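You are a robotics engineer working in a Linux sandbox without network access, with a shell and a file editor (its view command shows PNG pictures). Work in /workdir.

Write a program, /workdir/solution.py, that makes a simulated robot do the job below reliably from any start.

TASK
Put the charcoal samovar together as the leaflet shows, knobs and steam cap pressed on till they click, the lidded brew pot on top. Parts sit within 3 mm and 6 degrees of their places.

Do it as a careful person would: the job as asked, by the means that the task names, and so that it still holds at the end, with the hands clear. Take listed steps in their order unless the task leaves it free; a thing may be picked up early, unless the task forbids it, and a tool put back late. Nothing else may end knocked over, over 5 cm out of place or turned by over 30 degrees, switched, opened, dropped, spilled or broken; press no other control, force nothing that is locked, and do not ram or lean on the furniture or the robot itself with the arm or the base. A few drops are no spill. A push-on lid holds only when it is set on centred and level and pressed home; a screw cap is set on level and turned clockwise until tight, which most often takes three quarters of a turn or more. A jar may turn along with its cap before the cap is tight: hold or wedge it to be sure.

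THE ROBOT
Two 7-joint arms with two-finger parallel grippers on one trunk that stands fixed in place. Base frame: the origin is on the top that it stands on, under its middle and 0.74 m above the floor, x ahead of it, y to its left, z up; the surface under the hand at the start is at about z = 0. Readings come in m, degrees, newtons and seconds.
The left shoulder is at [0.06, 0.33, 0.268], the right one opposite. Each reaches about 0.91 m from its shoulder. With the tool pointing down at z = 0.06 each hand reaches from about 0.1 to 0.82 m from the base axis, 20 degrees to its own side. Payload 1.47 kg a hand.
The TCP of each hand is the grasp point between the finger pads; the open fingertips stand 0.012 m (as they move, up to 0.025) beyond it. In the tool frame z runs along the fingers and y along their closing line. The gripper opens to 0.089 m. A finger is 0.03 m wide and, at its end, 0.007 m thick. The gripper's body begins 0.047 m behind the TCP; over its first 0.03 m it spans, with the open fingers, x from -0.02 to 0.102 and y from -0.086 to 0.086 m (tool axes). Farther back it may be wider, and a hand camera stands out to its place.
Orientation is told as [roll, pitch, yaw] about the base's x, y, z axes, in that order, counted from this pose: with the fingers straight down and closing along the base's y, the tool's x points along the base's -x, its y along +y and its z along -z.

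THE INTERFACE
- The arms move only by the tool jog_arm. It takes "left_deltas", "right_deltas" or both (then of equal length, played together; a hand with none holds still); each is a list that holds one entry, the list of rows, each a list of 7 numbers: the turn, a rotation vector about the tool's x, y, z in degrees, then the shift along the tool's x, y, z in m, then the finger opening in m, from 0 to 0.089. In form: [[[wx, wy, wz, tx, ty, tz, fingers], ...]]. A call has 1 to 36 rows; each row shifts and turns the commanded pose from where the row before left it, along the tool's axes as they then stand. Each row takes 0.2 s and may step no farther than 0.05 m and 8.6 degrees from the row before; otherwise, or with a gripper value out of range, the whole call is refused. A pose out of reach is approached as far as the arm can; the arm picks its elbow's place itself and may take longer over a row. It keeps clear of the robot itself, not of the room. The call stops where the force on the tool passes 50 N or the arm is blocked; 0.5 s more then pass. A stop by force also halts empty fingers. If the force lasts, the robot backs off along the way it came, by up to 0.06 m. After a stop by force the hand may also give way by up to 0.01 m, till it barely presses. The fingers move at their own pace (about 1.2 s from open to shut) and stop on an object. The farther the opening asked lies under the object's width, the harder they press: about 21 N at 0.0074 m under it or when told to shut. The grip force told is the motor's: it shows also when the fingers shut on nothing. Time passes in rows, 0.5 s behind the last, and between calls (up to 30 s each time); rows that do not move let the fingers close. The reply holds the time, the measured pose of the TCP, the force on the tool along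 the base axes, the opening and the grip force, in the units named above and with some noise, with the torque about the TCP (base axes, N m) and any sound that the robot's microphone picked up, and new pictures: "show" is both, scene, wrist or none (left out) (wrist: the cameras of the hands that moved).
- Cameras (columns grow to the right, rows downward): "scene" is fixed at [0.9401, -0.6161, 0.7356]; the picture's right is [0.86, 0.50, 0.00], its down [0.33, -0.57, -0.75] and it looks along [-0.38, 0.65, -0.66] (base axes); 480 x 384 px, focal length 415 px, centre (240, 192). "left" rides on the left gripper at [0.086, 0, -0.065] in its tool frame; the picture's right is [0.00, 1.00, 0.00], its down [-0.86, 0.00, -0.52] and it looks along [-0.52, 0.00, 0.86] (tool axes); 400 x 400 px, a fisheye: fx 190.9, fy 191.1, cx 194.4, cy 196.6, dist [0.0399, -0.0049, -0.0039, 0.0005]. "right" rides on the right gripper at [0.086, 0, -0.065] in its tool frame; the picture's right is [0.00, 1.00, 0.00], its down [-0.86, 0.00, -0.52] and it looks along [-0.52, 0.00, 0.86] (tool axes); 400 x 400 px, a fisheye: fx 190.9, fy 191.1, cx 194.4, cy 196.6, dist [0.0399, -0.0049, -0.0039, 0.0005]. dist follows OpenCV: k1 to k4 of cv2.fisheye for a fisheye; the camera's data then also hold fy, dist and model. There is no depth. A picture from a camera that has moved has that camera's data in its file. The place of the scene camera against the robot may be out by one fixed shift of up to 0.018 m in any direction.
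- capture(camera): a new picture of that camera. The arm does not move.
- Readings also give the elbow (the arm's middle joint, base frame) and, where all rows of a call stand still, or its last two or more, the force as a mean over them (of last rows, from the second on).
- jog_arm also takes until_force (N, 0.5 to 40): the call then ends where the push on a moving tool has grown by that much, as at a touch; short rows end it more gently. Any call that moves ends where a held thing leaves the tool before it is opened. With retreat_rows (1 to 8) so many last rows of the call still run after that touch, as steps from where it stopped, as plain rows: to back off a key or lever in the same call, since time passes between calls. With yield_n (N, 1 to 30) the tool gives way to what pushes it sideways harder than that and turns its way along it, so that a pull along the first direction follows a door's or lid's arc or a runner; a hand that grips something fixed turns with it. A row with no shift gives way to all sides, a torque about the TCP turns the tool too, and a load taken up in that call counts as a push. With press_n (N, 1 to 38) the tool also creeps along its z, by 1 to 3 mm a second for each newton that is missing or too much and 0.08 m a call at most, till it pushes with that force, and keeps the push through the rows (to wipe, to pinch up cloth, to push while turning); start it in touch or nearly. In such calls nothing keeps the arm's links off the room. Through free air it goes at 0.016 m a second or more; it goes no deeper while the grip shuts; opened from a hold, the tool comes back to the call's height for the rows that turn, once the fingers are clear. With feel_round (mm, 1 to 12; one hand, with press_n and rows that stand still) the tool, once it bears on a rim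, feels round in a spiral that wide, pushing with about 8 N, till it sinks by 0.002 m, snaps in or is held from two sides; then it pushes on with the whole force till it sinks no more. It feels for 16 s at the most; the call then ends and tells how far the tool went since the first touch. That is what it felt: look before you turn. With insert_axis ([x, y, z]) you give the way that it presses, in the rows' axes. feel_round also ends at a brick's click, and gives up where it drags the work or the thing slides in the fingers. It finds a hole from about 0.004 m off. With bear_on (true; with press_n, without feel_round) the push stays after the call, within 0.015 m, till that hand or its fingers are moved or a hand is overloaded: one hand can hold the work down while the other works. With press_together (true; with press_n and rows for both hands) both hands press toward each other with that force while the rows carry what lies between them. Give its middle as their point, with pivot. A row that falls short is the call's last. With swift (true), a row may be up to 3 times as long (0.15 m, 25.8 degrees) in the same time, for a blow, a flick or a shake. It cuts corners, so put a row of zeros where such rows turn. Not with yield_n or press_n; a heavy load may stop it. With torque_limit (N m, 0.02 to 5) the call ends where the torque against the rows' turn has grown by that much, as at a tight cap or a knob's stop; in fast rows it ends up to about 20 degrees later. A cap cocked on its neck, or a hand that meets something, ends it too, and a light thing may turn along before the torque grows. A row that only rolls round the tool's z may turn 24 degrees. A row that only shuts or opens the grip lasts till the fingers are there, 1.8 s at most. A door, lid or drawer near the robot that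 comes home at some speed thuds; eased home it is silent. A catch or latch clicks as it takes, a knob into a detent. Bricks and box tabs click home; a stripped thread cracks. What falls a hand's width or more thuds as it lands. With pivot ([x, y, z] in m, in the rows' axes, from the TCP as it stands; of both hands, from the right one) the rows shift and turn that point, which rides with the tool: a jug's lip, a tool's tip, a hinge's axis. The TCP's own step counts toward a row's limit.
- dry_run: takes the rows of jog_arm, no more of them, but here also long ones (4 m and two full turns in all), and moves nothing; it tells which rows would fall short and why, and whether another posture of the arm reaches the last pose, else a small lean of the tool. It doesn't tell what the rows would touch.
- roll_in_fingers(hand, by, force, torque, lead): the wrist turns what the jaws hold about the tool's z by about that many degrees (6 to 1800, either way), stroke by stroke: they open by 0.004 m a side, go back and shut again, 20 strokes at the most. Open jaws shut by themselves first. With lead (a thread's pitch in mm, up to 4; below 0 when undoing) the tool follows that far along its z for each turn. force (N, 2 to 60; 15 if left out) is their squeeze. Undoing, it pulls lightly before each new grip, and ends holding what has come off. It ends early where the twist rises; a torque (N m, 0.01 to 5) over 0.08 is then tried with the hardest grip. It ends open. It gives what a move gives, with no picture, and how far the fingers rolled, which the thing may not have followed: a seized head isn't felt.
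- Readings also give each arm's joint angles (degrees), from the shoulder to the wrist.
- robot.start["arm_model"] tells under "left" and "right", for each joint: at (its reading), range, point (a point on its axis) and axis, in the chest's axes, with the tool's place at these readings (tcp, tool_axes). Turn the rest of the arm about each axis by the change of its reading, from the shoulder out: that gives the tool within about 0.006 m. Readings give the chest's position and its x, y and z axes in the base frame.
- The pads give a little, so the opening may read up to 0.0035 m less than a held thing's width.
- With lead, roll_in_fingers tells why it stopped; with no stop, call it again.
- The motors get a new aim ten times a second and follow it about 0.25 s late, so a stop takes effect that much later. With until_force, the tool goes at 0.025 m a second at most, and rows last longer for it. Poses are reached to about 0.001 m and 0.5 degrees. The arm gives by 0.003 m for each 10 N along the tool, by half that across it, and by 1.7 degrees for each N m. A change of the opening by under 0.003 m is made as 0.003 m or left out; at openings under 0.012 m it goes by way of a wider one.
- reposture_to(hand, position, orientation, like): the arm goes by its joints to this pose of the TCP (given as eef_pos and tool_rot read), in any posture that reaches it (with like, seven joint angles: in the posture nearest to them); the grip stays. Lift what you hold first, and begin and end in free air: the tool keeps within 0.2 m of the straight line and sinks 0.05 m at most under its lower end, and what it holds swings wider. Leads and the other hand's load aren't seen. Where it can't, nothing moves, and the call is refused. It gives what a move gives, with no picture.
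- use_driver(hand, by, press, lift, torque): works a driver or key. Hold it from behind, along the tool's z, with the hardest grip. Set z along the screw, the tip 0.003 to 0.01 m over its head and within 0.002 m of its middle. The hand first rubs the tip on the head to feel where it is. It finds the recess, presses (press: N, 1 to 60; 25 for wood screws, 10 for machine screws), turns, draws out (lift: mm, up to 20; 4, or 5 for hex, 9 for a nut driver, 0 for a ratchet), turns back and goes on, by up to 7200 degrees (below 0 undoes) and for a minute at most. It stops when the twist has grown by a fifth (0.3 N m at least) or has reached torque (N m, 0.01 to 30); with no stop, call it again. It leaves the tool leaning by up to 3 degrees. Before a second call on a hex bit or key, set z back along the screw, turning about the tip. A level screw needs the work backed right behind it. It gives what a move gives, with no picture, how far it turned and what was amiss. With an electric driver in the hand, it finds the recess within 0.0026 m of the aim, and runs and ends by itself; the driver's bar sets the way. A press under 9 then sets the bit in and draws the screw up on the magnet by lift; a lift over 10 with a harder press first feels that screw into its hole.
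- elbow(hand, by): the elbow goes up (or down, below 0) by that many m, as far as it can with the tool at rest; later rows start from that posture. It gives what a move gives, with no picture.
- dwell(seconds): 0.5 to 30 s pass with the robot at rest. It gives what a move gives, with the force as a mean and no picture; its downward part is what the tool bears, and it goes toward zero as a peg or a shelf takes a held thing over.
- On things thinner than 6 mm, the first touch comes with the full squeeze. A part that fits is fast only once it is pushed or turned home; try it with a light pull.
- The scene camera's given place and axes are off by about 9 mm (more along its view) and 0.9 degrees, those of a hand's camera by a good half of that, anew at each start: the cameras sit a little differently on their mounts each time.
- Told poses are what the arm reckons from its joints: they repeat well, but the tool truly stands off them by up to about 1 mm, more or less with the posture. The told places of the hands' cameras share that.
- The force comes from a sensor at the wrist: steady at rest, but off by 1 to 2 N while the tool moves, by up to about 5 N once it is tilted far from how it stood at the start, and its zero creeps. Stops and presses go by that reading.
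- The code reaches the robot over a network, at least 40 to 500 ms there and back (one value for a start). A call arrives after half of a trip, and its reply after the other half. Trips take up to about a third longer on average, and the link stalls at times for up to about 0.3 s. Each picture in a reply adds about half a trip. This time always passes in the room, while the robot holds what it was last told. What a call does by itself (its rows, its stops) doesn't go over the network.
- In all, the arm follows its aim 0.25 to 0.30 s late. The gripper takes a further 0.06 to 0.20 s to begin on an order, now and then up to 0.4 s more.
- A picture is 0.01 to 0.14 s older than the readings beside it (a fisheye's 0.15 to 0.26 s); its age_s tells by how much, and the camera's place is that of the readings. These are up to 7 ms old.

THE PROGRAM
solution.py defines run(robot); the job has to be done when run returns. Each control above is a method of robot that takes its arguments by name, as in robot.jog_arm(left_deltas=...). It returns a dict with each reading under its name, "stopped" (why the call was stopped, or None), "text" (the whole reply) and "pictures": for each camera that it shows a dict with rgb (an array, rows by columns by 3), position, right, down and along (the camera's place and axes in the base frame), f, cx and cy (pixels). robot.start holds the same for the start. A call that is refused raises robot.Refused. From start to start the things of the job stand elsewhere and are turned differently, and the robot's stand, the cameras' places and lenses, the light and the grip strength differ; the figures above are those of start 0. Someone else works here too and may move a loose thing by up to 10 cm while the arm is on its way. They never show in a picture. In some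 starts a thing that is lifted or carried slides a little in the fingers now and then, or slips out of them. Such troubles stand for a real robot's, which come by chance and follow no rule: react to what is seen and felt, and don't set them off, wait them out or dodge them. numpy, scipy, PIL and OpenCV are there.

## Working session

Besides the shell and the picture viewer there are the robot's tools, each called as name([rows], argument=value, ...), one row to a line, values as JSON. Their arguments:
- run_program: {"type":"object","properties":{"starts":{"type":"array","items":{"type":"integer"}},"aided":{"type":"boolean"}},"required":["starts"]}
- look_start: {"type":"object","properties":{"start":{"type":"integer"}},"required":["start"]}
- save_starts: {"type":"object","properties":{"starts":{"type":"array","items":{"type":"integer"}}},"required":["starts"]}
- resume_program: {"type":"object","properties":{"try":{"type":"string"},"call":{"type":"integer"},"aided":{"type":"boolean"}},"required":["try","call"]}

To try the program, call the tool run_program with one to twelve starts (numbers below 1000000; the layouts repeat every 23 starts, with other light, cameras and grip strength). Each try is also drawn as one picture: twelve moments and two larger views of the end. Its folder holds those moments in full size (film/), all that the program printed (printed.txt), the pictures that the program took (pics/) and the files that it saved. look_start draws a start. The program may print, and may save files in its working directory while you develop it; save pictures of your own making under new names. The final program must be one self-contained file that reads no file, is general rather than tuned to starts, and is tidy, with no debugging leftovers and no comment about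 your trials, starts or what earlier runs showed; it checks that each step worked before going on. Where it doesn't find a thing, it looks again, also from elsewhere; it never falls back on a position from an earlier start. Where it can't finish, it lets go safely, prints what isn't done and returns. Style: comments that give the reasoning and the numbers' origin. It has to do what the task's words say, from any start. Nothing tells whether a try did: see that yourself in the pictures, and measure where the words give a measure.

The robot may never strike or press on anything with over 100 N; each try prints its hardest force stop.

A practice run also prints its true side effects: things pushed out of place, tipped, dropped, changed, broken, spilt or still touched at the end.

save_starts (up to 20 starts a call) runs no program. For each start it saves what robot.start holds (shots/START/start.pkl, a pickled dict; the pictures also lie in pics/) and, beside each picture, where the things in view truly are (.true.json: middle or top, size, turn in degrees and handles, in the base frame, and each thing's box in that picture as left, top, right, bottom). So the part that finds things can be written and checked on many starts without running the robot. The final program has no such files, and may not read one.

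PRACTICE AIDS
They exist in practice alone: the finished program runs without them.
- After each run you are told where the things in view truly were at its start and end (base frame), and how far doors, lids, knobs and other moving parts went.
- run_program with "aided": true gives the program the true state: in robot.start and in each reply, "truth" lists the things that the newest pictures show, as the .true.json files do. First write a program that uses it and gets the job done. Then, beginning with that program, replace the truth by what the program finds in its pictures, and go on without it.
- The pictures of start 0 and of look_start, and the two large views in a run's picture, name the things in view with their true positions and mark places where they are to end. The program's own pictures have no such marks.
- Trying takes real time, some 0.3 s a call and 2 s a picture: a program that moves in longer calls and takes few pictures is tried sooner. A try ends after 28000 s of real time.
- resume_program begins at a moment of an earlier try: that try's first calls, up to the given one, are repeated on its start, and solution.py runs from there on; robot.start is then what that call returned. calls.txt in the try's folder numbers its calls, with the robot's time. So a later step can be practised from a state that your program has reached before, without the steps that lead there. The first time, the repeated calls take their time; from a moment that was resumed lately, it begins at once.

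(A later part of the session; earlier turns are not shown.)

```bash
cd /workdir; cat src/40_sight.py; cat tmp/harness.py
```

```text
# ---------------------------------------------------------------- pictures

# Where things may lie: the part of the table top between the robot's feet and the far edge, x and y in m.
FAR_EDGE = 0.73
FIELD = np.array([(0.25, -0.58), (FAR_EDGE + 0.05, 0.52)])

# Colour clusters, measured on sample pictures under many lights. A colour is log R, log R/G and log G/B, less the
# same for the table's wood in that picture, which takes out the exposure and the colour cast.
# Each row: material, share, mean, and the lower triangle of the Cholesky factor of the scatter.
CLUSTERS = [
    (WOOD, 0.89, (0.03, -0.01, -0.01), (0.103, -0.025, 0.029, -0.010, 0.041, 0.041)),
    (WOOD, 0.11, (-0.34, 0.05, 0.03), (0.173, -0.014, 0.038, -0.019, 0.042, 0.043)),
    (FLOOR, 1.00, (-0.10, 0.17, 0.25), (0.099, -0.026, 0.030, -0.021, 0.028, 0.043)),
    (BRASS, 0.37, (-0.03, 0.06, 0.34), (0.220, -0.099, 0.057, -0.132, 0.146, 0.156)),
    (BRASS, 0.35, (-0.35, 0.26, 0.78), (0.136, -0.024, 0.092, -0.076, 0.174, 0.157)),
    (BRASS, 0.18, (-0.54, 0.29, 0.78), (0.199, -0.031, 0.098, -0.030, 0.190, 0.207)),
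    (BRASS, 0.09, (-0.87, 0.50, 1.03), (0.251, -0.065, 0.104, 0.281, -0.071, 0.184)),
    (BLACK, 0.49, (-1.11, -0.10, -0.20), (0.600, -0.032, 0.047, -0.046, 0.021, 0.053)),
    (BLACK, 0.33, (-1.19, 0.09, 0.03), (0.637, -0.047, 0.082, 0.006, 0.139, 0.113)),
    (BLACK, 0.18, (-2.02, 0.48, 0.03), (0.498, 0.125, 0.245, 0.327, -0.185, 0.122)),
    (BROWN, 0.73, (-0.56, 0.30, 0.17), (0.248, -0.108, 0.085, -0.116, 0.076, 0.103)),
    (BROWN, 0.27, (-1.00, 0.42, 0.40), (0.241, -0.078, 0.107, -0.015, 0.125, 0.194)),
    (COPPER, 0.32, (-0.23, 0.36, 0.29), (0.217, -0.175, 0.138, -0.198, 0.144, 0.075)),
    (COPPER, 0.68, (-0.27, 0.67, 0.73), (0.108, -0.019, 0.051, -0.027, 0.083, 0.075)),
    (WHITE, 0.78, (0.16, -0.16, -0.29), (0.116, -0.021, 0.032, -0.023, 0.031, 0.033)),
    (WHITE, 0.22, (-0.29, -0.04, -0.15), (0.260, -0.035, 0.062, -0.041, 0.089, 0.051)),
    (BLUE, 1.00, (-0.78, -0.13, -0.45), (0.482, 0.031, 0.137, 0.150, 0.155, 0.077)),
    (TIN, 1.00, (-1.53, -0.08, -0.11), (0.491, -0.018, 0.069, -0.019, 0.059, 0.087))]


def tones(rgb):
    """The 8 keeps the grain of dark pixels from swamping their colour."""
    red, green, blue = np.moveaxis(np.log(rgb + np.float32(8)), -1, 0)
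    return np.stack([red, red - green, green - blue], -1)


def likelihoods(colours):
    """The density of each colour under each material; the small constant stands for glints and reflections."""
    density = np.full((FLOOR + 1, len(colours)), 0.003, np.float32)
    for material, share, mean, (a, b, c, d, e, f) in CLUSTERS:
        z = (colours - np.float32(mean)) @ np.linalg.inv([(a, 0, 0), (b, c, 0), (d, e, f)]).T.astype(np.float32)
        density[material] += share / (15.7 * a * c * f) * np.exp(-0.5 * np.minimum((z * z).sum(1), 60))
    return density


def sample(image, pixels):
    """Bilinear values of an image at pixel positions of any array shape."""
    flat = pixels.reshape(-1, 2).astype(np.float32)
    grid = np.resize(flat, (len(flat) // 1024 + 1, 1024, 2)) if len(flat) else np.zeros((1, 1, 2), np.float32)
    values = cv2.remap(image, grid, None, cv2.INTER_LINEAR, borderMode=cv2.BORDER_REPLICATE)
    return values.reshape(-1, *image.shape[2:])[:len(flat)].reshape(pixels.shape[:-1] + image.shape[2:])


def lattice(low, high, step):
    """The points of a plane grid, as an array of rows by columns by (first, second coordinate)."""
    return np.stack(np.meshgrid(*(np.arange(a, b, step) for a, b in zip(low, high))), -1)


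def at_height(points, z):
    return np.concatenate([points[..., :2], np.full((*points.shape[:-1], 1), z)], -1)


class Camera:
    """How a hand camera truly sits, against where it is told to be."""

    def __init__(self):
        self.mount = Pose()


class View:
    """One picture of a hand camera, with the pose and the opening of that hand."""

    def __init__(self, picture, camera, tool, width):
        self.camera, self.tool, self.hand = camera, tool, hand_at(round(width, 4))
        u, _, vt = np.linalg.svd(np.column_stack([picture[k] for k in ('right', 'down', 'along')]))
        self.told = Pose(picture['position'], u @ vt)
        self.rgb = picture['rgb']
        self.image = self.rgb.astype(np.float32)
        self.size = np.array(self.rgb.shape[1::-1])
        self.focal = np.array([picture['f'], picture['fy']], np.float32)
        self.centre = np.array([picture['cx'], picture['cy']], np.float32)
        self.dist = [float(k) for k in picture['dist']]

    @property
    def pose(self):
        return self.told @ self.camera.mount

    def stretch(self, theta):
        k, t = self.dist, theta * theta
        return 1 + t * (k[0] + t * (k[1] + t * (k[2] + t * k[3])))

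    def pixels_of(self, local):
        """Where points given in the camera's own axes appear."""
        r = np.sqrt(local[..., 0] ** 2 + local[..., 1] ** 2) + 1e-9
        theta = np.minimum(np.arctan2(r, local[..., 2]), 1.6)
        return local[..., :2] * (theta * self.stretch(theta) / r)[..., None] * self.focal + self.centre

    def project(self, points):
        return self.pixels_of(self.pose.inv(points))

    def rays(self, pixels):
        m = (pixels - self.centre) / self.focal
        theta = r = np.maximum(np.linalg.norm(m, axis=-1, keepdims=True), 1e-12)
        for _ in range(4):
            theta = r / self.stretch(theta)
        return np.concatenate([m * np.sin(theta) / r, np.cos(theta)], -1) @ self.pose.R.T

    def shows(self, pixels):
        """The lens lights a circle of some 210 px; its rim is dim and smeared."""
        inside = (pixels > 3).all(-1) & (pixels < self.size - 4).all(-1)
        return inside & (np.linalg.norm(pixels - self.centre, axis=-1) < 200)

    def hand_depth(self, rays):
        return self.hand.cast(self.tool.inv(self.pose.p), rays @ self.tool.R)

    def depth(self, rays, things):
        """How far each ray goes before the hand or one of the things stops it."""
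        return np.min([self.hand_depth(rays)] + [thing.cast(self.pose.p, rays)[0] for thing in things], 0)

    @cached_property
    def wood(self):
        """The colour of the table: the median over the pixels that look at it, of those that could be wood."""
        pixels = lattice((0, 0), self.size, 5).reshape(-1, 2)
        rays = self.rays(pixels)
        spots = self.pose.p[:2] + rays[:, :2] * self.pose.p[2] / np.maximum(-rays[:, 2:], 0.01)
        colours = tones(sample(self.image, pixels))
        # Under any light the wood has log G/B between 0.2 and 0.5; brass lies above, white and black below.
        good = self.shows(pixels) & (abs(colours[:, 2] - 0.36) < 0.24) & (colours[:, 0] > 4)
        table = good & (spots > (0.1, -0.6)).all(1) & (spots < (FAR_EDGE, 0.5)).all(1)
        return np.median(colours[table if table.sum() > 50 else good if good.any() else slice(None)], 0)


# ---------------------------------------------------------------- finding things by their colours

class Evidence:
    """What the colours in a picture say about a further thing, given those that are known.
    With a centre and a radius, only the part of the picture round that ball is used."""

    def __init__(self, view, things, centre=None, radius=None):
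        self.view, self.pose = view, view.pose
        low, high = np.zeros(2), view.size
        if centre is not None:
            outline = view.project(centre + radius * SIGHTS)
            low, high = np.clip(outline.min(0), 0, high - 2), np.clip(outline.max(0), 2, high)
        self.step = 1 if np.prod(high - low) < 150 ** 2 else 1.6
        self.corner = np.floor(low).astype(np.float32)
        pixels = lattice(self.corner, np.maximum(high, self.corner + 2), self.step)
        self.rows, self.columns = pixels.shape[:2]
        pixels = pixels.reshape(-1, 2)
        self.rays = view.rays(pixels)
        self.density = likelihoods(tones(sample(view.image, pixels)) - view.wood)
        # Where nothing is known, it is mostly wood, beyond the table the floor, and now and then anything else.
        spots = self.pose.p[0] + self.rays[:, 0] * self.pose.p[2] / np.maximum(-self.rays[:, 2], 0.01)
        self.rival = (0.6 * self.density[WOOD] + np.where(spots > FAR_EDGE - 0.01, 0.4, 0.01) * self.density[FLOOR]
                      + 0.01 * self.density.sum(0) + 0.004)
        self.depth = np.where(view.shows(pixels), view.hand_depth(self.rays), 0)
        self.depth[np.isfinite(self.depth)] = 0
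        for thing in things:
            self.explain(thing)

    def explain(self, thing):
        """From now on the thing hides what is behind it, and its own colour is no news in front of it."""
        distance, material = thing.cast(self.pose.p, self.rays)
        hit = np.flatnonzero(distance < self.depth)
        self.depth[hit] = distance[hit] + 0.002
        if thing.kind is LEAFLET:  # printed in all colours
            self.rival[hit] = self.density[:, hit].max(0)
        else:
            self.rival[hit] = np.maximum(self.density[material[hit], hit], 0.3 * self.rival[hit])
        self.__dict__.pop('odds', None)

    @cached_property
    def odds(self):
        """From -1, surely not that material, to 1."""
        return (self.density - self.rival) / (self.density + self.rival)

    def read(self, local, materials):
        """The odds at points given in the camera's axes, 0 where they can't be seen, and whether they can."""
        column, row = np.moveaxis((self.view.pixels_of(local) - self.corner) / self.step + 0.5, -1, 0)
        inside = (column >= 0) & (column < self.columns) & (row >= 0) & (row < self.rows)
        index = (row.astype(int) * self.columns + column.astype(int)) * inside
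        seen = inside & (np.einsum('...i,...i', local, local) < self.depth[index] ** 2)
        return self.odds[materials, index] * seen, seen


def likeness(kind, middles, turns, evidence):
    """For each guess of where the thing's middle is and how it is turned: the odds summed over the area that it
    would cover in the pictures, and that area. Both are solid angles."""
    points, materials, shown = kind.dots
    points = (points - kind.middle).astype(np.float32)
    score, area = np.zeros((2, len(middles)))
    for e in evidence:
        sight = np.einsum('nij,ni->nj', turns, e.pose.p - middles)
        weight = shown[(sight @ SIGHTS.T).argmax(1)]
        local = points @ (turns.transpose(0, 2, 1) @ e.pose.R).astype(np.float32)
        odds, seen = e.read(local + e.pose.inv(middles).astype(np.float32)[:, None], materials)
        near = 1 / (sight * sight).sum(1)
        score += (weight * odds).sum(1) * near
        area += (weight * seen).sum(1) * near
    return score, area


def climb(kind, middles, turns, evidence, leeway, ground=None, rounds=9, keep=4):
    """Improve all guesses side by side by a pattern search whose steps shrink from the leeway, dropping the worst
    as it goes. With a ground, each guess is let down onto it. Gives things, the best first."""

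    def moved(steps):
        n, tries = steps.shape[:2]
        R = Rotation.from_rotvec(steps[..., 3:].reshape(-1, 3), degrees=True).as_matrix() @ np.repeat(turns, tries, 0)
        p = (middles[:, None] + steps[..., :3]).reshape(-1, 3)
        if ground:
            points = (kind.dots[0] - kind.middle) @ R.transpose(0, 2, 1) + p[:, None]
            p[:, 2] += (ground(points) - points[..., 2]).max(1)
        return p.reshape(n, tries, 3), R.reshape(n, tries, 3, 3), likeness(kind, p, R, evidence)[0].reshape(n, tries)

    middles, turns, scores = (a[:, 0] for a in moved(np.zeros((len(middles), 1, 6))))
    axes = np.diag(leeway)[(leeway > 0) & ((np.arange(6) != 2) | (ground is None))]
    for k in range(rounds):
        order = np.argsort(-scores)[:max(keep, int(20 * 0.65 ** k))]
        middles, turns, scores = middles[order], turns[order], scores[order]
        steps = axes * 0.78 ** k
        probes = moved(np.tile(np.vstack([steps, -steps]), (len(order), 1, 1)))
        ahead, behind = np.split(probes[2], 2, 1)
        bend = np.maximum(2 * scores[:, None] - ahead - behind, 0.5 * abs(ahead - behind) + 1e-12)
        leap = moved(((0.5 * (ahead - behind) / bend) @ steps)[:, None] * np.array([0.5, 1])[:, None])
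        options = [np.concatenate([a[:, None], b, c], 1) for a, b, c in zip((middles, turns, scores), probes, leap)]
        middles, turns, scores = (a[np.arange(len(order)), options[2].argmax(1)] for a in options)
    return [Thing(kind, Pose(middles[i] - turns[i] @ kind.middle, turns[i])) for i in np.argsort(-scores)]


def match(thing, evidence):
    """The thing's summed odds, and their mean over what should be seen of it: near 1 if it is there."""
    score, area = likeness(thing.kind, thing.middle[None], thing.pose.R[None], evidence)
    return score[0], score[0] / (area[0] + 1e-4)


# ---------------------------------------------------------------- fitting things by their edges

def outline(thing, view, others):
    """The thing's edges that show in the view: points, pixels, directions along and across, and weights."""
    shape, pose, eye = thing.kind.shape, thing.pose, view.pose.p
    points, tangents, valid = shape.edges(pose.inv(eye))
    points, tangents = pose(points[valid]), tangents[valid] @ pose.R.T
    pixels = view.project(points)
    run = (view.project(points + 0.1 * shape.spacing * tangents) - pixels) * 10
    length, distance = np.linalg.norm(run, axis=1), np.linalg.norm(points - eye, axis=1)
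    keep = view.shows(pixels) & (length > 0.2)
    keep[keep] = thing.cast(eye, unit(points[keep] - eye))[0] > distance[keep] - 0.0003
    points, pixels, along, length, distance = points[keep], pixels[keep], unit(run[keep]), length[keep], distance[keep]
    across = along[:, ::-1] * (1, -1)
    sides = [view.rays(pixels + s * across) for s in (-1.5, 1.5)]
    keep = np.minimum(*(view.depth(rays, others) for rays in sides)) > distance - 0.001
    # An edge between two materials is sure to show; one within a material only by the shading.
    border = np.not_equal(*(thing.cast(eye, rays)[1] for rays in sides))
    weights = np.minimum(length, 1.5) / 1.5 * np.where(border, 1, 0.25)
    return points[keep], pixels[keep], along[keep], across[keep], weights[keep]


def find_edges(view, pixels, along, across, reach):
    """The offset (px) of the nearby colour step across each model edge, and how clear it is, from 0 to 1."""
    offsets = np.arange(-reach - 1.25, reach + 1.3, 0.5)
    line = pixels[:, None] + offsets[:, None] * across[:, None]
    profile = sum(sample(view.image, line + k * along[:, None]) for k in (-1, 0, 1)) / 3
    step = np.linalg.norm(profile[:, 3:] - profile[:, :-3], axis=2)
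    offsets = offsets[2:-3] + 0.25
    before, here, after = step[:, :-2], step[:, 1:-1], step[:, 2:]
    peaks = here * (here >= before) * (here > after)
    best = np.arange(len(step)), (peaks * np.exp(-0.85 * (offsets / reach) ** 2)).argmax(1)
    fine = 0.25 * (before - after)[best] / np.minimum((before - 2 * here + after)[best], -1e-6)
    # Grain gives steps of up to some 10 grey levels; 35 is a plain edge.
    return offsets[best[1]] + np.clip(fine, -0.25, 0.25), np.minimum(peaks[best] / 35, 1) * (peaks[best] > 10)


def support(thing, views, others):
    """The share of the thing's edges that lie on edges in the pictures, and how much edge (px) was in view."""
    found = total = 0.0
    for view in views:
        _, pixels, along, across, weights = outline(thing, view, others)
        offsets, clarity = find_edges(view, pixels, along, across, 2)
        found += (weights * clarity * np.exp(-0.5 * (offsets / 0.7) ** 2)).sum()
        total += weights.sum()
    return found / (total + 1), 1.5 * total


def fit(thing, views, others, leeway, reaches=(4, 3, 2, 1.5), axes=np.eye(3), pivot=None, calibrate=False):
    """The thing moved so that its edges lie on those in the pictures. leeway tells how far it may well be off,
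    along (m) and about (degrees) the axes, which run through its middle or a pivot in its own frame.
    With calibrate, the mounts of the cameras are corrected as well."""
    thing, pivot = Thing(thing.kind, thing.pose), thing.kind.middle if pivot is None else pivot
    cameras = list(dict.fromkeys(view.camera for view in views)) if calibrate else []
    # The mounts are said to be off by about 5 mm and half a degree.
    prior = np.maximum(np.concatenate([leeway] + [[0.006] * 3 + [0.8] * 3] * len(cameras)), 1e-7)
    gone = np.zeros(len(prior))
    for reach in reaches:
        slopes, errors, weights = [], [], []
        for view in views:
            points, pixels, along, across, weight = outline(thing, view, others)
            offsets, clarity = find_edges(view, pixels, along, across, reach)
            pull = np.column_stack([((view.project(points + 1e-5 * way) - pixels) * across).sum(1) / 1e-5
                                    for way in (X, Y, Z)])
            slope = [pull @ axes, np.radians(np.cross(points - thing.pose(pivot), pull)) @ axes]
            for camera in cameras:
                own = -view.told.R * (camera is view.camera)
                slope += [pull @ own, np.radians(np.cross(points - view.pose.p, pull)) @ own]
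            slopes.append(np.hstack(slope) * prior)
            errors.append(offsets)
            weights.append(weight * clarity ** 2)
        slope, error, weight = np.vstack(slopes), np.concatenate(errors), np.concatenate(weights)
        scale, step = max(0.5, reach / 3), np.zeros(len(prior))
        for _ in range(6):
            # Geman-McClure weights drop the wrong edges; neighbours err together, so four count as one.
            w = weight / (1 + ((error - slope @ step) / scale) ** 2) ** 2 / (4 * scale ** 2)
            step = np.linalg.solve((slope.T * w) @ slope + np.eye(len(prior)), (slope.T * w) @ error - gone)
        gone += step
        step = (step * prior).reshape(-1, 6)
        thing.pose = thing.pose.nudged((step[0].reshape(2, 3) @ axes.T).ravel(), pivot)
        for camera, change in zip(cameras, step[1:]):
            camera.mount = camera.mount.nudged(change)
    return thing


# ================================================================ development harness (not part of the final program)
import pickle as _pickle, time as _time, traceback as _tb
np.set_printoptions(precision=1, suppress=True, linewidth=200)
_KIND = {'ring lid': LID, 'samovar crown': CROWN, 'brew pot lid': POT_LID, 'little brew pot': POT, 'wooden grip': GRIP,
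         'copper flue': FLUE, 'steam cap': CAP, 'black lid knob': KNOB, 'tap key': KEY, 'charcoal samovar': SAMOVAR,
         'samovar leaflet': LEAFLET, 'polishing board': BOARD, 'drying board': BOARD}


_real = {}
_RESUME = None
_DROP = None   # step -> how far before the seat the part is let fall, to practise the recovery
_UNTIL = 99
_MAXTRIES = 99
_ALL = list(STEPS)
_tries = Counter()


class _Spy:
    def __init__(s, robot):
        s.r, s.Refused, s.log, s.truth, s.n, s.pics = robot, robot.Refused, [], [], 0, 0
        s.start = robot.start
        s.log.append(('start', {}, s.slim(robot.start)))
        s.t = 0

    def slim(s, r):
        r = dict(r)
        if r.get('pictures'):
            r['pictures'] = {k: {**p, 'rgb': cv2.imencode('.png', p['rgb'])[1]} for k, p in r['pictures'].items()}
        return r

    def __getattr__(s, name):
        def call(**a):
            s.n += 1
            t0 = _time.time()
            try:
                r = getattr(s.r, name)(**a)
                _real.setdefault(name, np.zeros(3))[:] += 1, _time.time() - t0, (r.get('t') or s.t) - s.t
            except s.Refused as e:
                s.log.append((name, a, str(e)))
                raise
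            s.log.append((name, a, s.slim(r)))
            s.t = r.get('t') or s.t
            if name == 'capture':
                s.truth = r.get('truth') or []
                s.pics += 1
            if r.get('heard'):
                _say('HEARD', r['heard'])
            return r
        return call


_lines, _print = [], print


def _say(*a):
    _lines.append(f'[{_spy.n:4d} {_spy.t:5.0f}s] ' + ' '.join(map(str, a)))


def print(*a):
    _say(*a)
    _print(_lines[-1])


def _vs(thing):
    """belief minus truth"""
    kind = thing.kind
    us = [u for u in _spy.truth if _KIND.get(u['name']) is kind]
    if not us:
        return 'truth?'
    mid = thing.pose([0, -0.0284, 0.075]) if kind is SAMOVAR else thing.middle
    u = min(us, key=lambda u: np.linalg.norm(u['centre'] - mid))
    txt = f"d{(mid - u['centre']) * 1e3}"
    if kind is GRIP:
        return txt + f" yaw{(bearing(thing.pose.axis) - u['yaw']) % 180 - 90:.1f} tilt {90 - angle(thing.pose.axis, Z):.1f}"
    tl = angle(thing.pose.axis, Z)
    if tl > 0.1 or u['tilt']:
        txt += f" tilt {tl:.1f}/{u['tilt']}"
    if kind.period:
        txt += f" yaw{(bearing(thing.pose.R[:, 0]) - u['yaw'] + kind.period / 2) % kind.period - kind.period / 2:.1f}"
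    return txt


def _wrap(owner, name, after):
    get = (lambda: globals()[name]) if owner is None else (lambda: getattr(owner, name))
    f = get()
    static = owner is not None and isinstance(owner.__dict__[name], staticmethod)

    def g(*a, **k):
        r = f(*a, **k)
        try:
            after(r, *a, **k)
        except Exception as e:
            print('harness', name, repr(e))
        return r
    if owner is None:
        globals()[name] = g
    else:
        setattr(owner, name, staticmethod(g) if static else g)


_lean = lambda R: round(angle(R[:, 2], -Z))
_last = {}
_wrap(Job, 'bears_out', lambda r, s, v, o: _last.update(b=[np.round(support(t, v, h), 2).tolist() for t, h in ((s, o), (Thing(FITTINGS, s.pose), o + [s]))]))
_wrap(Job, 'calibrate', lambda r, j, arm: _say('calibrated', arm.name, arm.camera.mount.p * 1e3, turn_of(arm.camera.mount.R), _last['b'], _vs(j.scene.samovar)))
_wrap(Job, 'take_bearings', lambda r, j: [_say('  ', t.kind.name, t.middle * 1e3, 'tilt', round(angle(t.pose.axis, Z)), 'yaw', round(bearing(t.pose.R[:, 0]))) for t in j.scene.things()])
_wrap(None, 'examine', lambda r, g, v, o, gr: _say('examine', g.kind.name, r[0].middle * 1e3, 'merit %.2f' % r[1], _vs(r[0])))
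_wrap(Job, 'seek', lambda r, j, *a: _say('SOUGHT', r.kind.name, r.middle * 1e3))
_wrap(Job, 'refind_samovar', lambda r, j: _say('REFOUND', j.scene.samovar.pose.p * 1e3, _last['b'], _vs(j.scene.samovar)))
_wrap(Job, 'choose', lambda r, j, *a: _say('NO PLAN') if not r[1] else _say('plan', r[0].kind.name, 'ASIDE tilt %d' % angle(r[1].placing.pose.axis, Z) if r[2] else 'seat', r[1].arm.name, 'cost %.1f' % r[1].cost, 'lean', _lean((r[0].pose @ r[1].grasp.pose).R), _lean((r[1].placing.pose @ r[1].grasp.pose).R), 'w', r[1].grasp.width * 1e3, 'open', round(r[1].opening * 1e3), round(r[1].placing.opening * 1e3), 'gcost %.2f' % r[1].grasp.cost))
_wrap(None, 'plan_shove', lambda r, s, a, p: _say('SHOVE', p.kind.name, r[0].name, 'lean', _lean(r[1].R), r[2] * 1e3))
_wrap(Job, 'take', lambda r, j, p, pl: _say('  taken', 'w %.1f' % (pl.arm.width * 1e3), 'grip', pl.arm.read('gripper_force'), 'hover', _vs(p)))
_wrap(None, 'find_load', lambda r, h, v, o, l: _say('  load' if l else '  rest', 'share %.2f' % r[1], 'moved', (r[0].middle - h.middle) @ v.tool.R * 1e3, turn_of(r[0].pose.R @ h.pose.R.T) @ v.tool.R, _vs(r[0])))
_wrap(Job, 'track_samovar', lambda r, j, v, o: _say('  track', r, _last['b'], _vs(j.scene.samovar)))
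_wrap(Arm, 'move', lambda r, a, g, step=0.03, touch=None: r and _say('    touch', touch, 'short by', (a.pose.p - g.p) * 1e3, 'F', a.read('ft_force')))
_wrap(Job, 'sits', lambda r, j, p, s: difference(p, j.seat_of(s))[0] < 0.02 and _say('  sits', r, j.scene.samovar.pose.R.T @ (p.middle - j.seat_of(s)(p.kind.middle)) * 1e3, 'deg %.1f' % difference(p, j.seat_of(s))[1], _vs(p)))
_wrap(Job, 'advance', lambda r, j, s: s in j.done and _say('DONE', s.kind.name, 'cpu %.0f' % _time.process_time()))
_wrap(Job, 'check_over', lambda r, j: _say('CHECKED'))
_wrap(Job, 'review', lambda r, j: [_say('   REVIEW', t.kind.name, t.middle * 1e3, 'tilt', round(angle(t.pose.axis, Z))) for t in j.scene.loose])
_wrap(Job, 'put_aside', lambda r, j, a, d: _say('  put aside', j.scene.loose[-1].middle * 1e3, 'tilt', round(angle(j.scene.loose[-1].pose.axis, Z))))
_wrap(Arm, 'press_down', lambda r, a, f: [_say('     press', np.array(x[a.name + '_eef_pos']) * 1e3, np.array(x[a.name + '_ft_force']), x['stopped'] or '') for x in (l[2] for l in _spy.log[_last['p']:])])
_wrap(Arm, 'move', lambda r, *a, **k: _last.update(p=len(_spy.log) - 1))
_KINDS = {k.name: k for k in (*_KIND.values(), FIXTURES)}
_pack = lambda t: (t.kind.name, t.pose.p, t.pose.R)
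_unpack = lambda d: Thing(_KINDS[d[0]], Pose(*d[1:]))
_marks = {}
_advance, _bearings = Job.advance, Job.take_bearings


def _adv(j, step):
    s = j.scene
    _marks[_spy.n] = dict(fixed=[_pack(t) for t in (s.samovar, s.leaflet, s.fixtures, *s.boards)], loose=[_pack(t) for t in s.loose], placed=[_pack(t) for t in s.placed],
                          arms=[(a.camera.mount.p, a.camera.mount.R, a.opening) for a in j.arms], surveys=j.surveys, done=[_ALL.index(d) for d in j.done], shaken=j.shaken)
    _say('-- step', _ALL.index(step), step.kind.name)
    _tries[step] += 1
    if _ALL.index(step) > _UNTIL or _tries[step] > _MAXTRIES:
        raise RuntimeError('enough')
    if _DROP is not None and _tries[step] > 12:
        _say('SKIPPED', step.kind.name, [(u['centre'], u['tilt']) for u in _spy.truth if _KIND.get(u['name']) is step.kind])
        if step.kind in (FLUE, LID, CROWN, POT):
            raise RuntimeError('enough')
        STEPS.remove(step)
        j.doubts = 0
        return
    return _advance(j, step)


def _restore(j):
    m, s = _pickle.load(open(_RESUME[0], 'rb'))[_RESUME[1]], j.scene
    s.samovar, s.leaflet, s.fixtures, *s.boards = map(_unpack, m['fixed'])
    s.loose = list(map(_unpack, m['loose']))
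    s.set_placed(list(map(_unpack, m['placed'])))
    j.done, j.shaken = {_ALL[k]: p for k, p in zip(m.get('done', range(11)), s.placed)}, m.get('shaken', False)
    j.surveys, _spy.n = m['surveys'], _RESUME[1]
    for a, (p, R, o) in zip(j.arms, m['arms']):
        a.camera.mount, a.opening = Pose(p, R), o


_line_up = Job.line_up


def _lu(j, arm, step):
    if _DROP and (back := _DROP.pop(_ALL.index(step), None)) is not None:
        dest = onto(j.scene, arm.load, j.seat_of(step))
        tool, _ = j.aim(arm, dest)
        j.travel(arm, tool.shifted(Z * dest.rise + back * unit(at_height(arm.pose.p - tool.p, 0))))
        arm.set_opening(min(arm.width + 0.012, WIDE))
        arm.link.call('dwell', seconds=1.5)
        arm.set_opening(0)
        arm.look()
        _say('DROPPED', step.kind.name, 'from', j.scene.samovar.pose.inv(arm.held.middle) * 1e3, 'to',
             [(j.scene.samovar.pose.inv(u['centre']) * 1e3, u['tilt']) for u in _spy.truth if _KIND.get(u['name']) is step.kind])
        raise Trouble('dropped for practice')
    return _line_up(j, arm, step)


Job.line_up = _lu
Job.advance = _adv
Job.take_bearings = lambda j: _restore(j) if _RESUME else _bearings(j)
_run = run


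def run(robot):
    global _spy
    _spy = _Spy(robot)
    try:
        _run(_spy)
    except Exception:
        print(_tb.format_exc())
    finally:
        _say('END', _real, 'pictures', _spy.pics, 'cpu %.0f' % _time.process_time())
        if type(robot).__name__ != 'Replay':
            open('say.txt', 'w').write('\n'.join(_lines) + '\n')
            _pickle.dump(_spy.log, open('log.pkl', 'wb'))
            _pickle.dump(_marks, open('marks.pkl', 'wb'))
```

```bash
cd /workdir; cat tmp/ld1.py; echo ------; cat tmp/ld3.py; echo -----; cat tmp/p106b.py; echo ----; cat tmp/q105b.py; echo ---; cat tmp/mkload.py; cat src/30_things.py | sed -n 1,145p
```

```text
from rl import *
import time
D=pickle.load(open(f'tmp/loads{sys.argv[1]}.pkl','rb')); rng=np.random.default_rng(int(sys.argv[1])); out=[]; r=None
def options(held,view,others):
    tool,pivot=view.tool,held.pose.inv(view.tool(Z*.015)); line=tool.R[:,1]
    forward=unit(np.cross(line,Z)); axes=np.column_stack([forward,line,np.cross(forward,line)])
    ev=[Evidence(view,others,held.middle,held.kind.radius+.012)]
    big=bool(held.kind.radius>.025)
    def row(p): return [*((p.pose(pivot)-held.pose(pivot))@tool.R*1e3),turn_of(p.pose.R@held.pose.R.T)@line,*support(p,[view],others),match(p,ev)[1],*(view.project(p.middle)-view.project(held.middle))]
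    rows=[row(held)]
    leeway=np.array([2*MM,.3*MM,2*MM,.5,4 if big else 2,3*(held.kind.period==360)])
    for (dx,dz),tw in [((0,0),0),((2.5,2.5),0),((5,5),0),((-2.5,-2),0),((-7,-2),0)]+big*[((0,0),9),((0,0),-9),((0,5),9),((0,5),-9)]:
        slid=Thing(held.kind,held.pose.nudged(np.r_[tool.R@(dx*MM,0,dz*MM),tw*line],pivot))
        rows.append(row(fit(slid,[view],others,leeway,axes=axes,pivot=pivot)))
    return np.array(rows)
t0=time.time()
for run,n,name,p,R_,later,sh in D:
    if sh<.3: continue
    if r is None or run not in r.dir: r=Run(run)
    j=r.job(n); sc=j.scene; kind=KINDS[name]; v0=r.view(n)
    mine=[q for q in sc.loose if q.kind is kind]; mine=min(mine,key=lambda q:np.linalg.norm(q.middle-v0.tool.p)) if mine else None
    others=sc.things(mine)
    for m in later[:2]:
        v=r.view(m); true=Thing(kind,v.tool@Pose(p,R_))
        if span(v.tool.p,sc.samovar.pose.p)>.13: continue
        for k in range(2):
            d=np.zeros(3)
            if k:
                a=rng.uniform(-20,200); d=np.array([*(rng.uniform(3,9)*heading(a)[:2]),rng.normal()*5])
            held=Thing(kind,true.pose.nudged(np.r_[-v.tool.R@(d[0]*MM,0,d[1]*MM),-d[2]*v.tool.R[:,1]],true.pose.inv(v.tool(Z*.015))))
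            out.append((run,m,name,d,v.project(true.middle)-v.project(held.middle),options(held,v,others)))
    if time.time()-t0>540: break
pickle.dump(out,open(f'tmp/ld1_{sys.argv[1]}.pkl','wb')); print(len(out),run)
------
import pickle,numpy as np,collections,sys
np.set_printoptions(precision=2,suppress=True,linewidth=200)
D=sum((pickle.load(open(f'tmp/ld1_{i}.pkl','rb')) for i in(0,1)),[])
def decide(o,wc,p0,p1,use=None):
    size=np.hypot(np.hypot(o[:,0],o[:,2]),o[:,3]/2)
    s=o[:,4]+wc*o[:,6]-(p0*(size>0)+p1*size)/np.sqrt(o[:,5]+1)
    if use is not None: s[[k for k in range(len(o)) if k not in use]]=-9
    return s.argmax()
for use in (None,[0,1,2,3,4,5,6,7],[0,1,3,5,6,7],[0,1,2,3,4,6,7]):
 for wc in(0,.4):
  for p0,p1 in((.5,.1),(.5,.2),(.5,.3),(1,.1),(1,.2)):
    neg=[];pos=[]
    for run,m,name,d,px,o in D:
        k=decide(o,wc,p0,p1,use); e=o[k,[0,2,3]]-d
        (pos if d.any() else neg).append([*e,np.linalg.norm(o[k,7:9]-px)])
    neg,pos=abs(np.array(neg)),abs(np.array(pos))
    print(use,wc,p0,p1,'neg x>1.5: %d x>3: %d tw>4: %d'%((neg[:,0]>1.5).sum(),(neg[:,0]>3).sum(),(neg[:,2]>4).sum()),'| pos rms',np.sqrt((pos**2).mean(0)),'x>3: %d px>2: %d of %d'%((pos[:,0]>3).sum(),(pos[:,3]>2).sum(),len(pos)))
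C=collections.defaultdict(list)
for run,m,name,d,px,o in D:
    k=decide(o,.4,.5,.2); C[name,bool(d.any())].append(o[k,[0,2,3]]-d)
    if not d.any() and (abs(o[k,0])>1.5 or abs(o[k,3])>4): print(run,m,name,o[0,4:7],o[k])
for k,v in sorted(C.items()): print(k,np.sqrt((np.array(v)**2).mean(0)))
-----
from rp import *
import rl
r=rl.Run('038_start106'); j=r.job(100); sc=j.scene
c={a.name:a.camera for a in j.arms}
np.set_printoptions(precision=1,suppress=True)
V=lambda n,w=WIDE: rview('036_start106',n,c,w)
sc.loose=[]; sc.set_placed([])
for st in STEPS[:7]:
    t=Thing(st.kind,j.seat_of(st)); sc.set_placed(sc.placed+[t])
    if st.kind is LID:
        vs=[V(n) for n in (286,290,294) if n in pic_files(glob.glob('/workdir/runs/036_start106*')[0])]
        print('lid views',len(vs), j.track_samovar(vs,[]), sc.samovar.pose.p*1e3,bearing(sc.samovar.pose.R[:,0]))
        o=sc.things(t); f=fit(t,vs,o,loose(.002,3),(5,4,3,2,1.5)); f=fit(with_pins_found(f,vs,o),vs,o,loose(.001,2),(2,1.5))
        print('lid',f.pose.p*1e3,bearing(f.pose.R[:,0]))
knob=Thing(KNOB,Pose([.516,-.424,.01])); knob,v=examine(knob,[V(547),V(551),V(555)],sc.things(),sc.ground); print('knob',knob.middle*1e3,angle(knob.pose.axis,Z),v)
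v=V(563,.0196); held,sh=find_load(knob,v,sc.things(),False); load=v.tool.inv@held.pose; print('load',load.p*1e3,sh)
ims=[]
for n in (563,568,571):
    v=V(n,.0196); held,sh=find_load(Thing(KNOB,v.tool@load),v,sc.things(),True); load=v.tool.inv@held.pose; print('load',load.p*1e3,sh,angle(held.pose.axis,Z))
    print(j.track_samovar([v],[held]), sc.samovar.pose.p*1e3,bearing(sc.samovar.pose.R[:,0]),'seat',j.seat_of(STEPS[7]).p*1e3,'knob',held.pose.p*1e3)
    im,to=crop(v,held.pose.p-Z*.01,.04,600)
    raw=im.copy()
    for t in (held,sc.assembly): dots(im,to(outline(t,v,[o for o in (held,sc.assembly) if o is not t])[0]))
    ims.append(np.hstack([raw,im]))
cv2.imwrite('tmp/a.png',np.vstack(ims)[...,::-1])
for n in (568,571):
    view=V(n,.0196); held=Thing(KNOB,view.tool@load); others=sc.things()
    tool, pivot = view.tool, held.pose.inv(view.tool(Z * 0.015))
    line = tool.R[:, 1]; forward = unit(np.cross(line, Z)); axes = np.column_stack([forward, line, np.cross(forward, line)])
    print(n,'held',np.round(support(held,[view],others),2).tolist(), axes[:,2])
    leeway = np.array([0.5 * MM, 0.3 * MM, 2.5 * MM, 0.5, 1.5, 0])
    for sink in (0,.003,.005,.007,.009):
        slid = Thing(held.kind, held.pose.shifted(-sink*Z))
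        part = fit(slid, [view], others, leeway, axes=axes, pivot=pivot)
        print(sink,np.round(support(slid,[view],others),2).tolist(),(part.middle-held.middle)@tool.R*1e3,np.round(support(part,[view],others),2).tolist())
----
from rp import *
import time
class R: start=pickle.load(open('shots/105/start.pkl','rb'))
j=Job(R); sc=j.scene
d=glob.glob('/workdir/runs/036_start105*')[0]
ns=list(pic_files(d)); c={a.name:a.camera for a in j.arms}
it=iter(ns)
def look_at(target,distance,count,*a,**k): return [rview('036_start105',next(it),c) for _ in range(count)]
j.look_at=look_at
j.take_bearings()
for t in sc.things(): print(t.kind.name,np.round(t.middle*1e3),round(bearing(t.pose.R[:,0])))
print(sc.samovar.pose.p)
part=min((p for p in sc.loose if p.kind is GRIP),key=lambda p:-p.middle[0])
seat=j.seat_of(STEPS[0]); print(seat.p)
for at,vs in [((.585,.152),(110,114,118)),((.510,.157),(140,144,148)),((.585,.152),(171,175,179))]:
    part.pose=Pose([*at,.019],turn(X*90))
    views=[rview('036_start105',n,c) for n in vs]
    f,v=examine(part,views,sc.things(part),sc.ground); part.pose=f.pose
    print(part.middle,v,bearing(part.pose.axis),angle(part.pose.axis,Z))
    dd=plan_move(sc,j.arms,part,onto(sc,part,seat))
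    print('direct',dd and (round(dd.cost,2),dd.arm.name,round(angle((part.pose@dd.grasp.pose).axis,-Z)),round(angle((dd.placing.pose@dd.grasp.pose).axis,-Z)),dd.placing.cost))
    cc,p,rest=j.best_move(part,seat)
    print('   best',cc,p and (p.cost,p.placing.pose.p,bearing(p.placing.pose.axis)),rest is not None)
pickle.dump(([(t.kind.name,t.pose.p,t.pose.R) for t in sc.things()]),open('tmp/s105.pkl','wb'))
---
"""dataset of in-hand pictures: (run, call of rest picture, kind, load pose, later calls)"""
from rl import *
import re
out=[]
ds=[d.split('/')[-1] for d in sorted(glob.glob('runs/0*')) if os.path.exists(d+'/marks.pkl') and int(d[5:8])>=19]
part_i=int(sys.argv[1])
for run in ds[part_i::2]:
    try: r=Run(run)
    except Exception as e: print(run,e); continue
    if not r.M: continue
    steps={int(m[1]):int(m[2]) for m in re.finditer(r'\[ *(\d+) +\d+s\] -- step (\d+)',open(r.dir+('/say.txt' if os.path.exists(r.dir+'/say.txt') else '/printed.txt')).read())}
    caps=[n for n in range(len(r.L)) if r.L[n][0]=='capture' and n>min(r.M)]
    def holding(n):
        l=r.reading(n); h=r.L[n][1]['camera']; return .004<l[h+'_grip_width']<.07 and l[h+'_gripper_force']>10
    for i,n in enumerate(caps):
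        if i<4 or not holding(n) or holding(caps[i-1]): continue
        later=[]
        for m in caps[i+1:]:
            if not holding(m): break
            later.append(m)
        ks=[k for k in steps if k<=n]
        if not later or not ks: continue
        kind=STEPS[steps[max(ks)]].kind
        j=r.job(n); sc=j.scene; v=r.view(n)
        mine=[p for p in sc.loose if p.kind is kind]
        mine=min(mine,key=lambda p:np.linalg.norm(p.middle-v.tool.p)) if mine else None
        others=sc.things(mine)
        guess=mine if mine and np.linalg.norm(mine.middle-v.tool(Z*.02))<.06 else Thing(kind,Pose(v.tool(Z*.02)-kind.middle))
        try: f,val=examine(guess,[r.view(k) for k in caps[i-4:i-1]],others,sc.ground)
        except Exception as e: print(run,n,e); continue
        if val<.35: continue
        load=v.tool.inv@f.pose
        pinch=min((np.array([0,0,h[0]*MM]) for h in HOLDS[kind]),key=lambda p:abs(load(p)[2]-.018))
        load=load.shifted(-Y*load(pinch)[1])
        held,sh=find_load(Thing(kind,v.tool@load),v,others,False); load=v.tool.inv@held.pose
        out.append((run,n,kind.name,load.p,load.R,later,sh))
        print(run,n,kind.name,round(sh,2),later,flush=True)
pickle.dump(out,open(f'tmp/loads{part_i}.pkl','wb'))
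# ---------------------------------------------------------------- the things of the job
# All sizes are in mm and were fitted to the edges in close pictures. A part's origin is the middle of its
# underside, with z up as it is to sit and x and y as the samovar's.

def sphere_points(n):
    z = 2 * (np.arange(n) + 0.5) / n - 1
    phi = np.arange(n) * np.pi * (3 - np.sqrt(5))
    return np.column_stack([np.sqrt(1 - z * z) * np.cos(phi), np.sqrt(1 - z * z) * np.sin(phi), z])


SIGHTS = sphere_points(200)


class Kind:
    """What all things of one kind share. period: the turn about z after which it looks the same, 0 if round.
    reversible: it looks the same end over end. cloud: surface points to keep the hand off."""

    def __init__(self, name, pieces, spacing, period=0, reversible=False):
        self.name, self.period, self.reversible = name, period, reversible
        self.shape = Shape(pieces, spacing)
        self.cloud = np.vstack([self.shape.skin(2.5 * spacing * MM)[0], self.shape.rims[0][::2]])
        self.low, self.high = self.cloud.min(0), self.cloud.max(0)
        self.middle = Z * (self.low[2] + self.high[2]) / 2
        self.radius = np.linalg.norm(self.cloud - self.middle, axis=1).max()

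    @cached_property
    def dots(self):
        """A few hundred surface points, their materials, and the area each shows to each of the SIGHTS."""
        points, normals, areas, materials = self.shape.skin(np.sqrt(self.shape.skin(self.radius)[2].sum() / 300))
        shown = []
        for sight in SIGHTS:
            eye = self.middle + sight
            reach = np.linalg.norm(points - eye, axis=1)
            first = self.shape.cast(eye, (points - eye) / reach[:, None])[0]
            shown.append(np.maximum(normals @ sight, 0) * areas * (first > reach - 0.0003))
        shown = np.array(shown, np.float32)
        used = shown.max(0) > 0
        return points[used], materials[used], shown[:, used]


class Thing:
    """A thing of some kind where it is believed to be."""

    def __init__(self, kind, pose):
        self.kind, self.pose = kind, pose

    @property
    def middle(self):
        return self.pose(self.kind.middle)

    @property
    def cloud(self):
        return self.pose(self.kind.cloud)

    @property
    def tipped(self):
        return (abs(self.pose.axis[2]) if self.kind.reversible else self.pose.axis[2]) < 0.7

    @property
    def aloft(self):
        return self.cloud[:, 2].min() > 0.05

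    def cast(self, eye, rays):
        """Distance to the first hit of each ray (inf for a miss), and the material there."""
        distance, material = np.full(len(rays), np.inf), np.full(len(rays), -1)
        off = self.middle - eye
        near = np.flatnonzero(off @ off - np.maximum(rays @ off, 0) ** 2 < (self.kind.radius + MM) ** 2)
        for batch in np.array_split(near, len(near) // 4000 + 1) if len(near) else ():
            distance[batch], material[batch] = self.kind.shape.cast(self.pose.inv(eye), rays[batch] @ self.pose.R)
        return distance, material


def samovar_body():
    return [Lathe(BRASS, [(0, 18), (32, 18), (22, 32), (22, 52), (39.3, 62.6), (57.9, 87.3), (58.5, 109.5),
                          (57.2, 127.3), (50.5, 143), (52, 147), (52, 150), (46.6, 150, TIN), (52, 120), (49, 90),
                          (42, 66.4), (19.5, 66.4), (19.5, 81), (18.9, 81), (16.4, 73), (16.4, 66.4), (0, 66.4)])]


def samovar_fittings():
    """The square plate on its four feet, the tap at -y and the two forks with their notched seats."""
    pieces = [block(BRASS, (-47.4, -47.4, 13), (47.4, 47.4, 18.5)),
              Lathe(BRASS, [(0, 67), (9.75, 67), (9.75, 90), (6.5, 90), (5.7, 87.5, BLACK), (5.7, 70), (0, 70)],
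                    (0, -88, 0)),
              rod(BRASS, 3.2, (0, -40, 73.5), (0, -81, 73.5)), rod(BRASS, 3.7, (0, -95, 80.4), (0, -109.7, 70.6)),
              rod(BRASS, 3.7, (0, -109.7, 70.6), (0, -110.6, 57))]
    pieces += [Lathe(BRASS, [(0, 0), (5.5, 0), (8, 4), (8, 9.5), (6.5, 13), (0, 13)], (x, y, 0))
               for x, y in product((-40, 40), repeat=2)]
    for R in (np.eye(3), turn(Z * 180)):
        for y in (-23.5, 23.5):
            pieces.append(rod(BRASS, 2.6, R @ (50, y, 120), R @ (95.2, y, 120)))
            pieces += [Prism(BRASS, [(inner, 120), (outer, 120), (outer, 135), (inner, 130)], y - 2, y + 2, R)
                       for inner, outer in ((84.5, 80.1), (91.5, 95.9))]
    return pieces


def tube(material, inner, outer, low, high, at=(0, 0, 0), axis=Z):
    return Lathe(material, [(inner, low), (outer, low), (outer, high), (inner, high), (inner, low)], at, axis)


BODY = Kind('samovar body', samovar_body(), 2)
FITTINGS = Kind('foot, tap and forks', samovar_fittings(), 2)
SAMOVAR = Kind('samovar', samovar_body() + samovar_fittings(), 2, period=360)
GRIP = Kind('wooden grip', [
    Lathe(BRASS, [(0, -27.5), (3, -27.5), (3, -20, BROWN), (6, -20), (9, -15), (9, 15), (6, 20), (3, 20, BRASS),
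                  (3, 27.5), (0, 27.5)])], 1.2, reversible=True)
KEY = Kind('tap key', [
    Lathe(BRASS, [(0, 0), (2.8, 0), (4.5, 2), (4.5, 17.5), (9, 17.5), (9, 20), (3.6, 22), (0, 22)]),
    *[tube(BRASS, 3.3, 6.9, -2.9, 2.9, (x, 0, 38.2 + z), Y) for x, z in ((9, 0), (-9, 0), (0, 8.2), (0, -8.2))]],
    1, period=180)
FLUE = Kind('flue', [
    Lathe(COPPER, [(12.8, 0), (14.8, 0), (16, 2), (16, 118), (14.8, 120), (12.8, 120, BLACK), (12.8, 0)])],
    2, reversible=True)
PINS = Kind('pins and vent', [*[rod(BRASS, 1.5, (x, 0, 14.5), (x, 0, 21)) for x in (40, -40)],
                              rod(BRASS, 3.4, (0, 40, 14.5), (0, 40, 21.2))], 0.8)
LID = Kind('ring lid', [
    Lathe(BRASS, [(19, 0), (43, 0), (46, 7), (53, 7), (54, 8.5), (54, 10), (42.4, 14), (21.6, 17.6), (21.6, 32),
                  (16.5, 32), (16.5, 3.4), (19, 0)]), *PINS.shape.pieces], 1.5, period=360)
CAP = Kind('steam cap', [
    Lathe(BRASS, [(5, 0), (8.2, 0), (8.4, 14), (7.1, 16), (3, 17.7), (0, 17.7), (0, 10, BLACK), (5, 10), (5, 0)])], 0.8)
KNOB = Kind('lid knob', [
    Lathe(BLACK, [(3, 0), (7.8, 0), (8.4, 9), (9.4, 14.3), (9.2, 18.2), (7.9, 19.7), (3, 21), (0, 21), (0, 10), (3, 10),
                  (3, 0)])], 0.8)
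CROWN = Kind('crown', [
    Lathe(BRASS, [(18.5, 0), (21.9, 0), (21.9, 5.6), (29, 23.3), (29, 34), (24.4, 34), (22.6, 30), (22.6, 24),
                  (16.5, 24), (16.5, 3), (18.5, 0)])], 1.5)
POT = Kind('brew pot', [
    Lathe(WHITE, [(0, 0), (21.2, 0), (22.5, 11.3), (26.6, 19.9), (28.9, 25.2, BLUE), (28.9, 33, WHITE), (28.6, 39.8),
                  (21.1, 52), (15.6, 52, BLACK), (15.6, 46), (24, 30), (15, 8), (0, 8)]),
    rod(WHITE, 5, (-24, 0, 20.4), (-39.6, 0, 31)), rod(WHITE, 3.3, (-39.6, 0, 31), (-47.9, 0, 50.2)),
    *[rod(WHITE, 2.9, (a[0], 0, a[1]), (b[0], 0, b[1]))
      for a, b in pairwise([(23, 44.6), (42.8, 45.2), (46.6, 32.8), (42.7, 25.9), (26, 21)])]], 1.5, period=360)
POT_LID = Kind('pot lid', [
    Lathe(WHITE, [(0, 0), (13, 0), (15, 2), (15, 7), (20, 7), (20, 9), (12, 12), (5.5, 13.5, BLUE), (6.8, 16),
                  (6.8, 24.5), (4, 26), (0, 26)])], 1.2)

BOARD_HALF, BOARD_TOP = (120, 145), 10
BOARD = Kind('board', [block(WOOD, (-BOARD_HALF[0], -BOARD_HALF[1], 0), (*BOARD_HALF, BOARD_TOP))], 3, period=180)
BOARD.cloud = BOARD.shape.rims[0]  # its top counts as ground
KEY_HOLDER = np.array([70, 90, 0])
FIXTURES = Kind('holders and rails', [
    tube(WOOD, 16.3, 21.3, 10, 22, (-70, 90, 0)), tube(WOOD, 4.8, 10, 10, 29, KEY_HOLDER),
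    *[block(WOOD, (x - 2.6, -110, 10), (x + 2.6, -80.5, 15)) for x in (-62.5, -37.5, 37.5, 62.5)]], 2)
LEAFLET = Kind('leaflet', [
    block(WHITE, (-210, -96.5, 0), (210, 96.5, 1)),
    Prism(WHITE, [(-96.5, 0), (-93, 0), (34, 263), (31, 265)], -210, 210, turn(Z * 90))], 5, period=360)
```

```bash
cd /workdir; grep -l "no click" runs/*/printed.txt runs/*/say.txt 2>/dev/null; grep -h "no click" runs/*/printed.txt | sort | uniq -c; grep -h HEARD runs/*/say.txt | sed 's/.*HEARD//' | sort | uniq -c | sort -rn | head -20; ./py tmp/ld3.py | tail -30
```

```text
runs/036_start106/printed.txt
      1 The lid knob was pressed hard, but no click was heard.
     21  snap
      3  thud
025_start75 167 wooden grip [  0.37 134.41   0.27] [ -1.58   0.02   0.85   0.81   0.65 117.85   0.3    0.13   0.8 ]
025_start87 230 tap key [  0.34 241.54   0.24] [ -1.72  -0.33   0.32  -1.26   0.66 237.01   0.28  -0.48   1.86]
025_start87 233 tap key [  0.42 232.51   0.35] [ -1.82  -0.14   0.48  -1.     0.68 235.17   0.33  -0.16   1.75]
032_start86 326 ring lid [  0.22 505.77   0.87] [  1.57   0.2   -2.47   0.47   0.4  486.93   0.87   0.24   0.84]
032_start91 70 wooden grip [  0.3  125.98  -0.2 ] [ -1.73   0.15   0.12   0.81   0.58 115.    -0.13   0.24   1.6 ]
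032_start91 72 wooden grip [  0.22 126.    -0.01] [ -1.75   0.24  -0.24   0.73   0.59 115.08  -0.02   0.38   2.02]
032_start91 153 tap key [  0.37 267.61  -0.59] [ -1.59   0.02   0.78  -0.63   0.54 265.18  -0.6    0.07   1.03]
032_start91 463 brew pot [  0.2  565.59   0.74] [  1.55   0.93   0.05   0.13   0.69 551.93   0.86   1.36  -1.72]
034_start97 220 wooden grip [  0.31 121.41   0.17] [  2.16   0.21   2.1    2.47   0.59 135.82   0.21   0.33  -4.91]
034_start99 490 tap key [  0.5  450.01   0.53] [ -1.67   0.34   2.85  -4.72   0.65 478.39   0.61   0.76   0.14]
034_start99 493 tap key [  0.51 450.24   0.2 ] [ -1.89   0.14   0.93   1.55   0.58 429.36   0.19   0.33   0.61]
038_start105 261 flue [  0.42 210.88   0.42] [ -1.9    0.17   0.95   0.09   0.54 214.19   0.44   0.25   1.03]
('brew pot', False) [0.97 0.64 0.33]
('brew pot', True) [2.18 2.53 2.61]
('crown', False) [0.94 0.95 0.72]
('crown', True) [2.61 2.29 3.49]
('flue', False) [0.78 0.45 1.08]
('flue', True) [2.9  2.44 2.92]
('lid knob', False) [0.57 0.49 0.27]
('lid knob', True) [2.43 2.55 5.05]
('pot lid', False) [1.05 0.75 0.37]
('pot lid', True) [2.88 3.17 4.86]
('ring lid', False) [0.84 0.98 0.72]
('ring lid', True) [1.09 1.83 1.71]
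('steam cap', False) [0.73 0.51 0.18]
('steam cap', True) [3.46 3.52 4.76]
('tap key', False) [0.9  0.83 1.27]
('tap key', True) [2.78 2.77 4.06]
('wooden grip', False) [0.76 0.63 0.78]
('wooden grip', True) [2.74 2.83 4.01]
```

```bash
cd /workdir; ls runs | tail -40; for d in runs/03[0-5]*; do [ -f $d/say.txt ] && grep -B8 -A8 "HEARD.*snap\|HEARD.*click" $d/say.txt | head -60; break; done; cat tmp/ed.py
```

```text
025_start79
025_start87
026_start78
027_start80
027_start81
028_start80
028_start81
029_start75
030_start75
031_start75
032_start83
032_start86
032_start89
032_start91
033_start101
033_start92
033_start93
033_start94
033_start95
033_start96
034_start100
034_start102
034_start95
034_start97
034_start98
034_start99
035_start95
036_start103
036_start104
036_start105
036_start106
036_start107
036_start108
036_start109
036_start110
036_start111
036_start112
038_start105
038_start106
039_start106
def sub(f,a,b):
    f='/workdir/src/'+f if not f.startswith(('src/','tmp/','/')) else f
    s=open(f).read(); assert s.count(a)==1,(f,a,s.count(a)); open(f,'w').write(s.replace(a,b))
def between(f,a,b,new):
    f='/workdir/src/'+f if not f.startswith(('src/','tmp/','/')) else f
    s=open(f).read(); assert s.count(a)==1,(a,s.count(a)); i=s.index(a); j=s.index(b,i+1) if b else len(s); open(f,'w').write(s[:i]+new+s[j:])
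```

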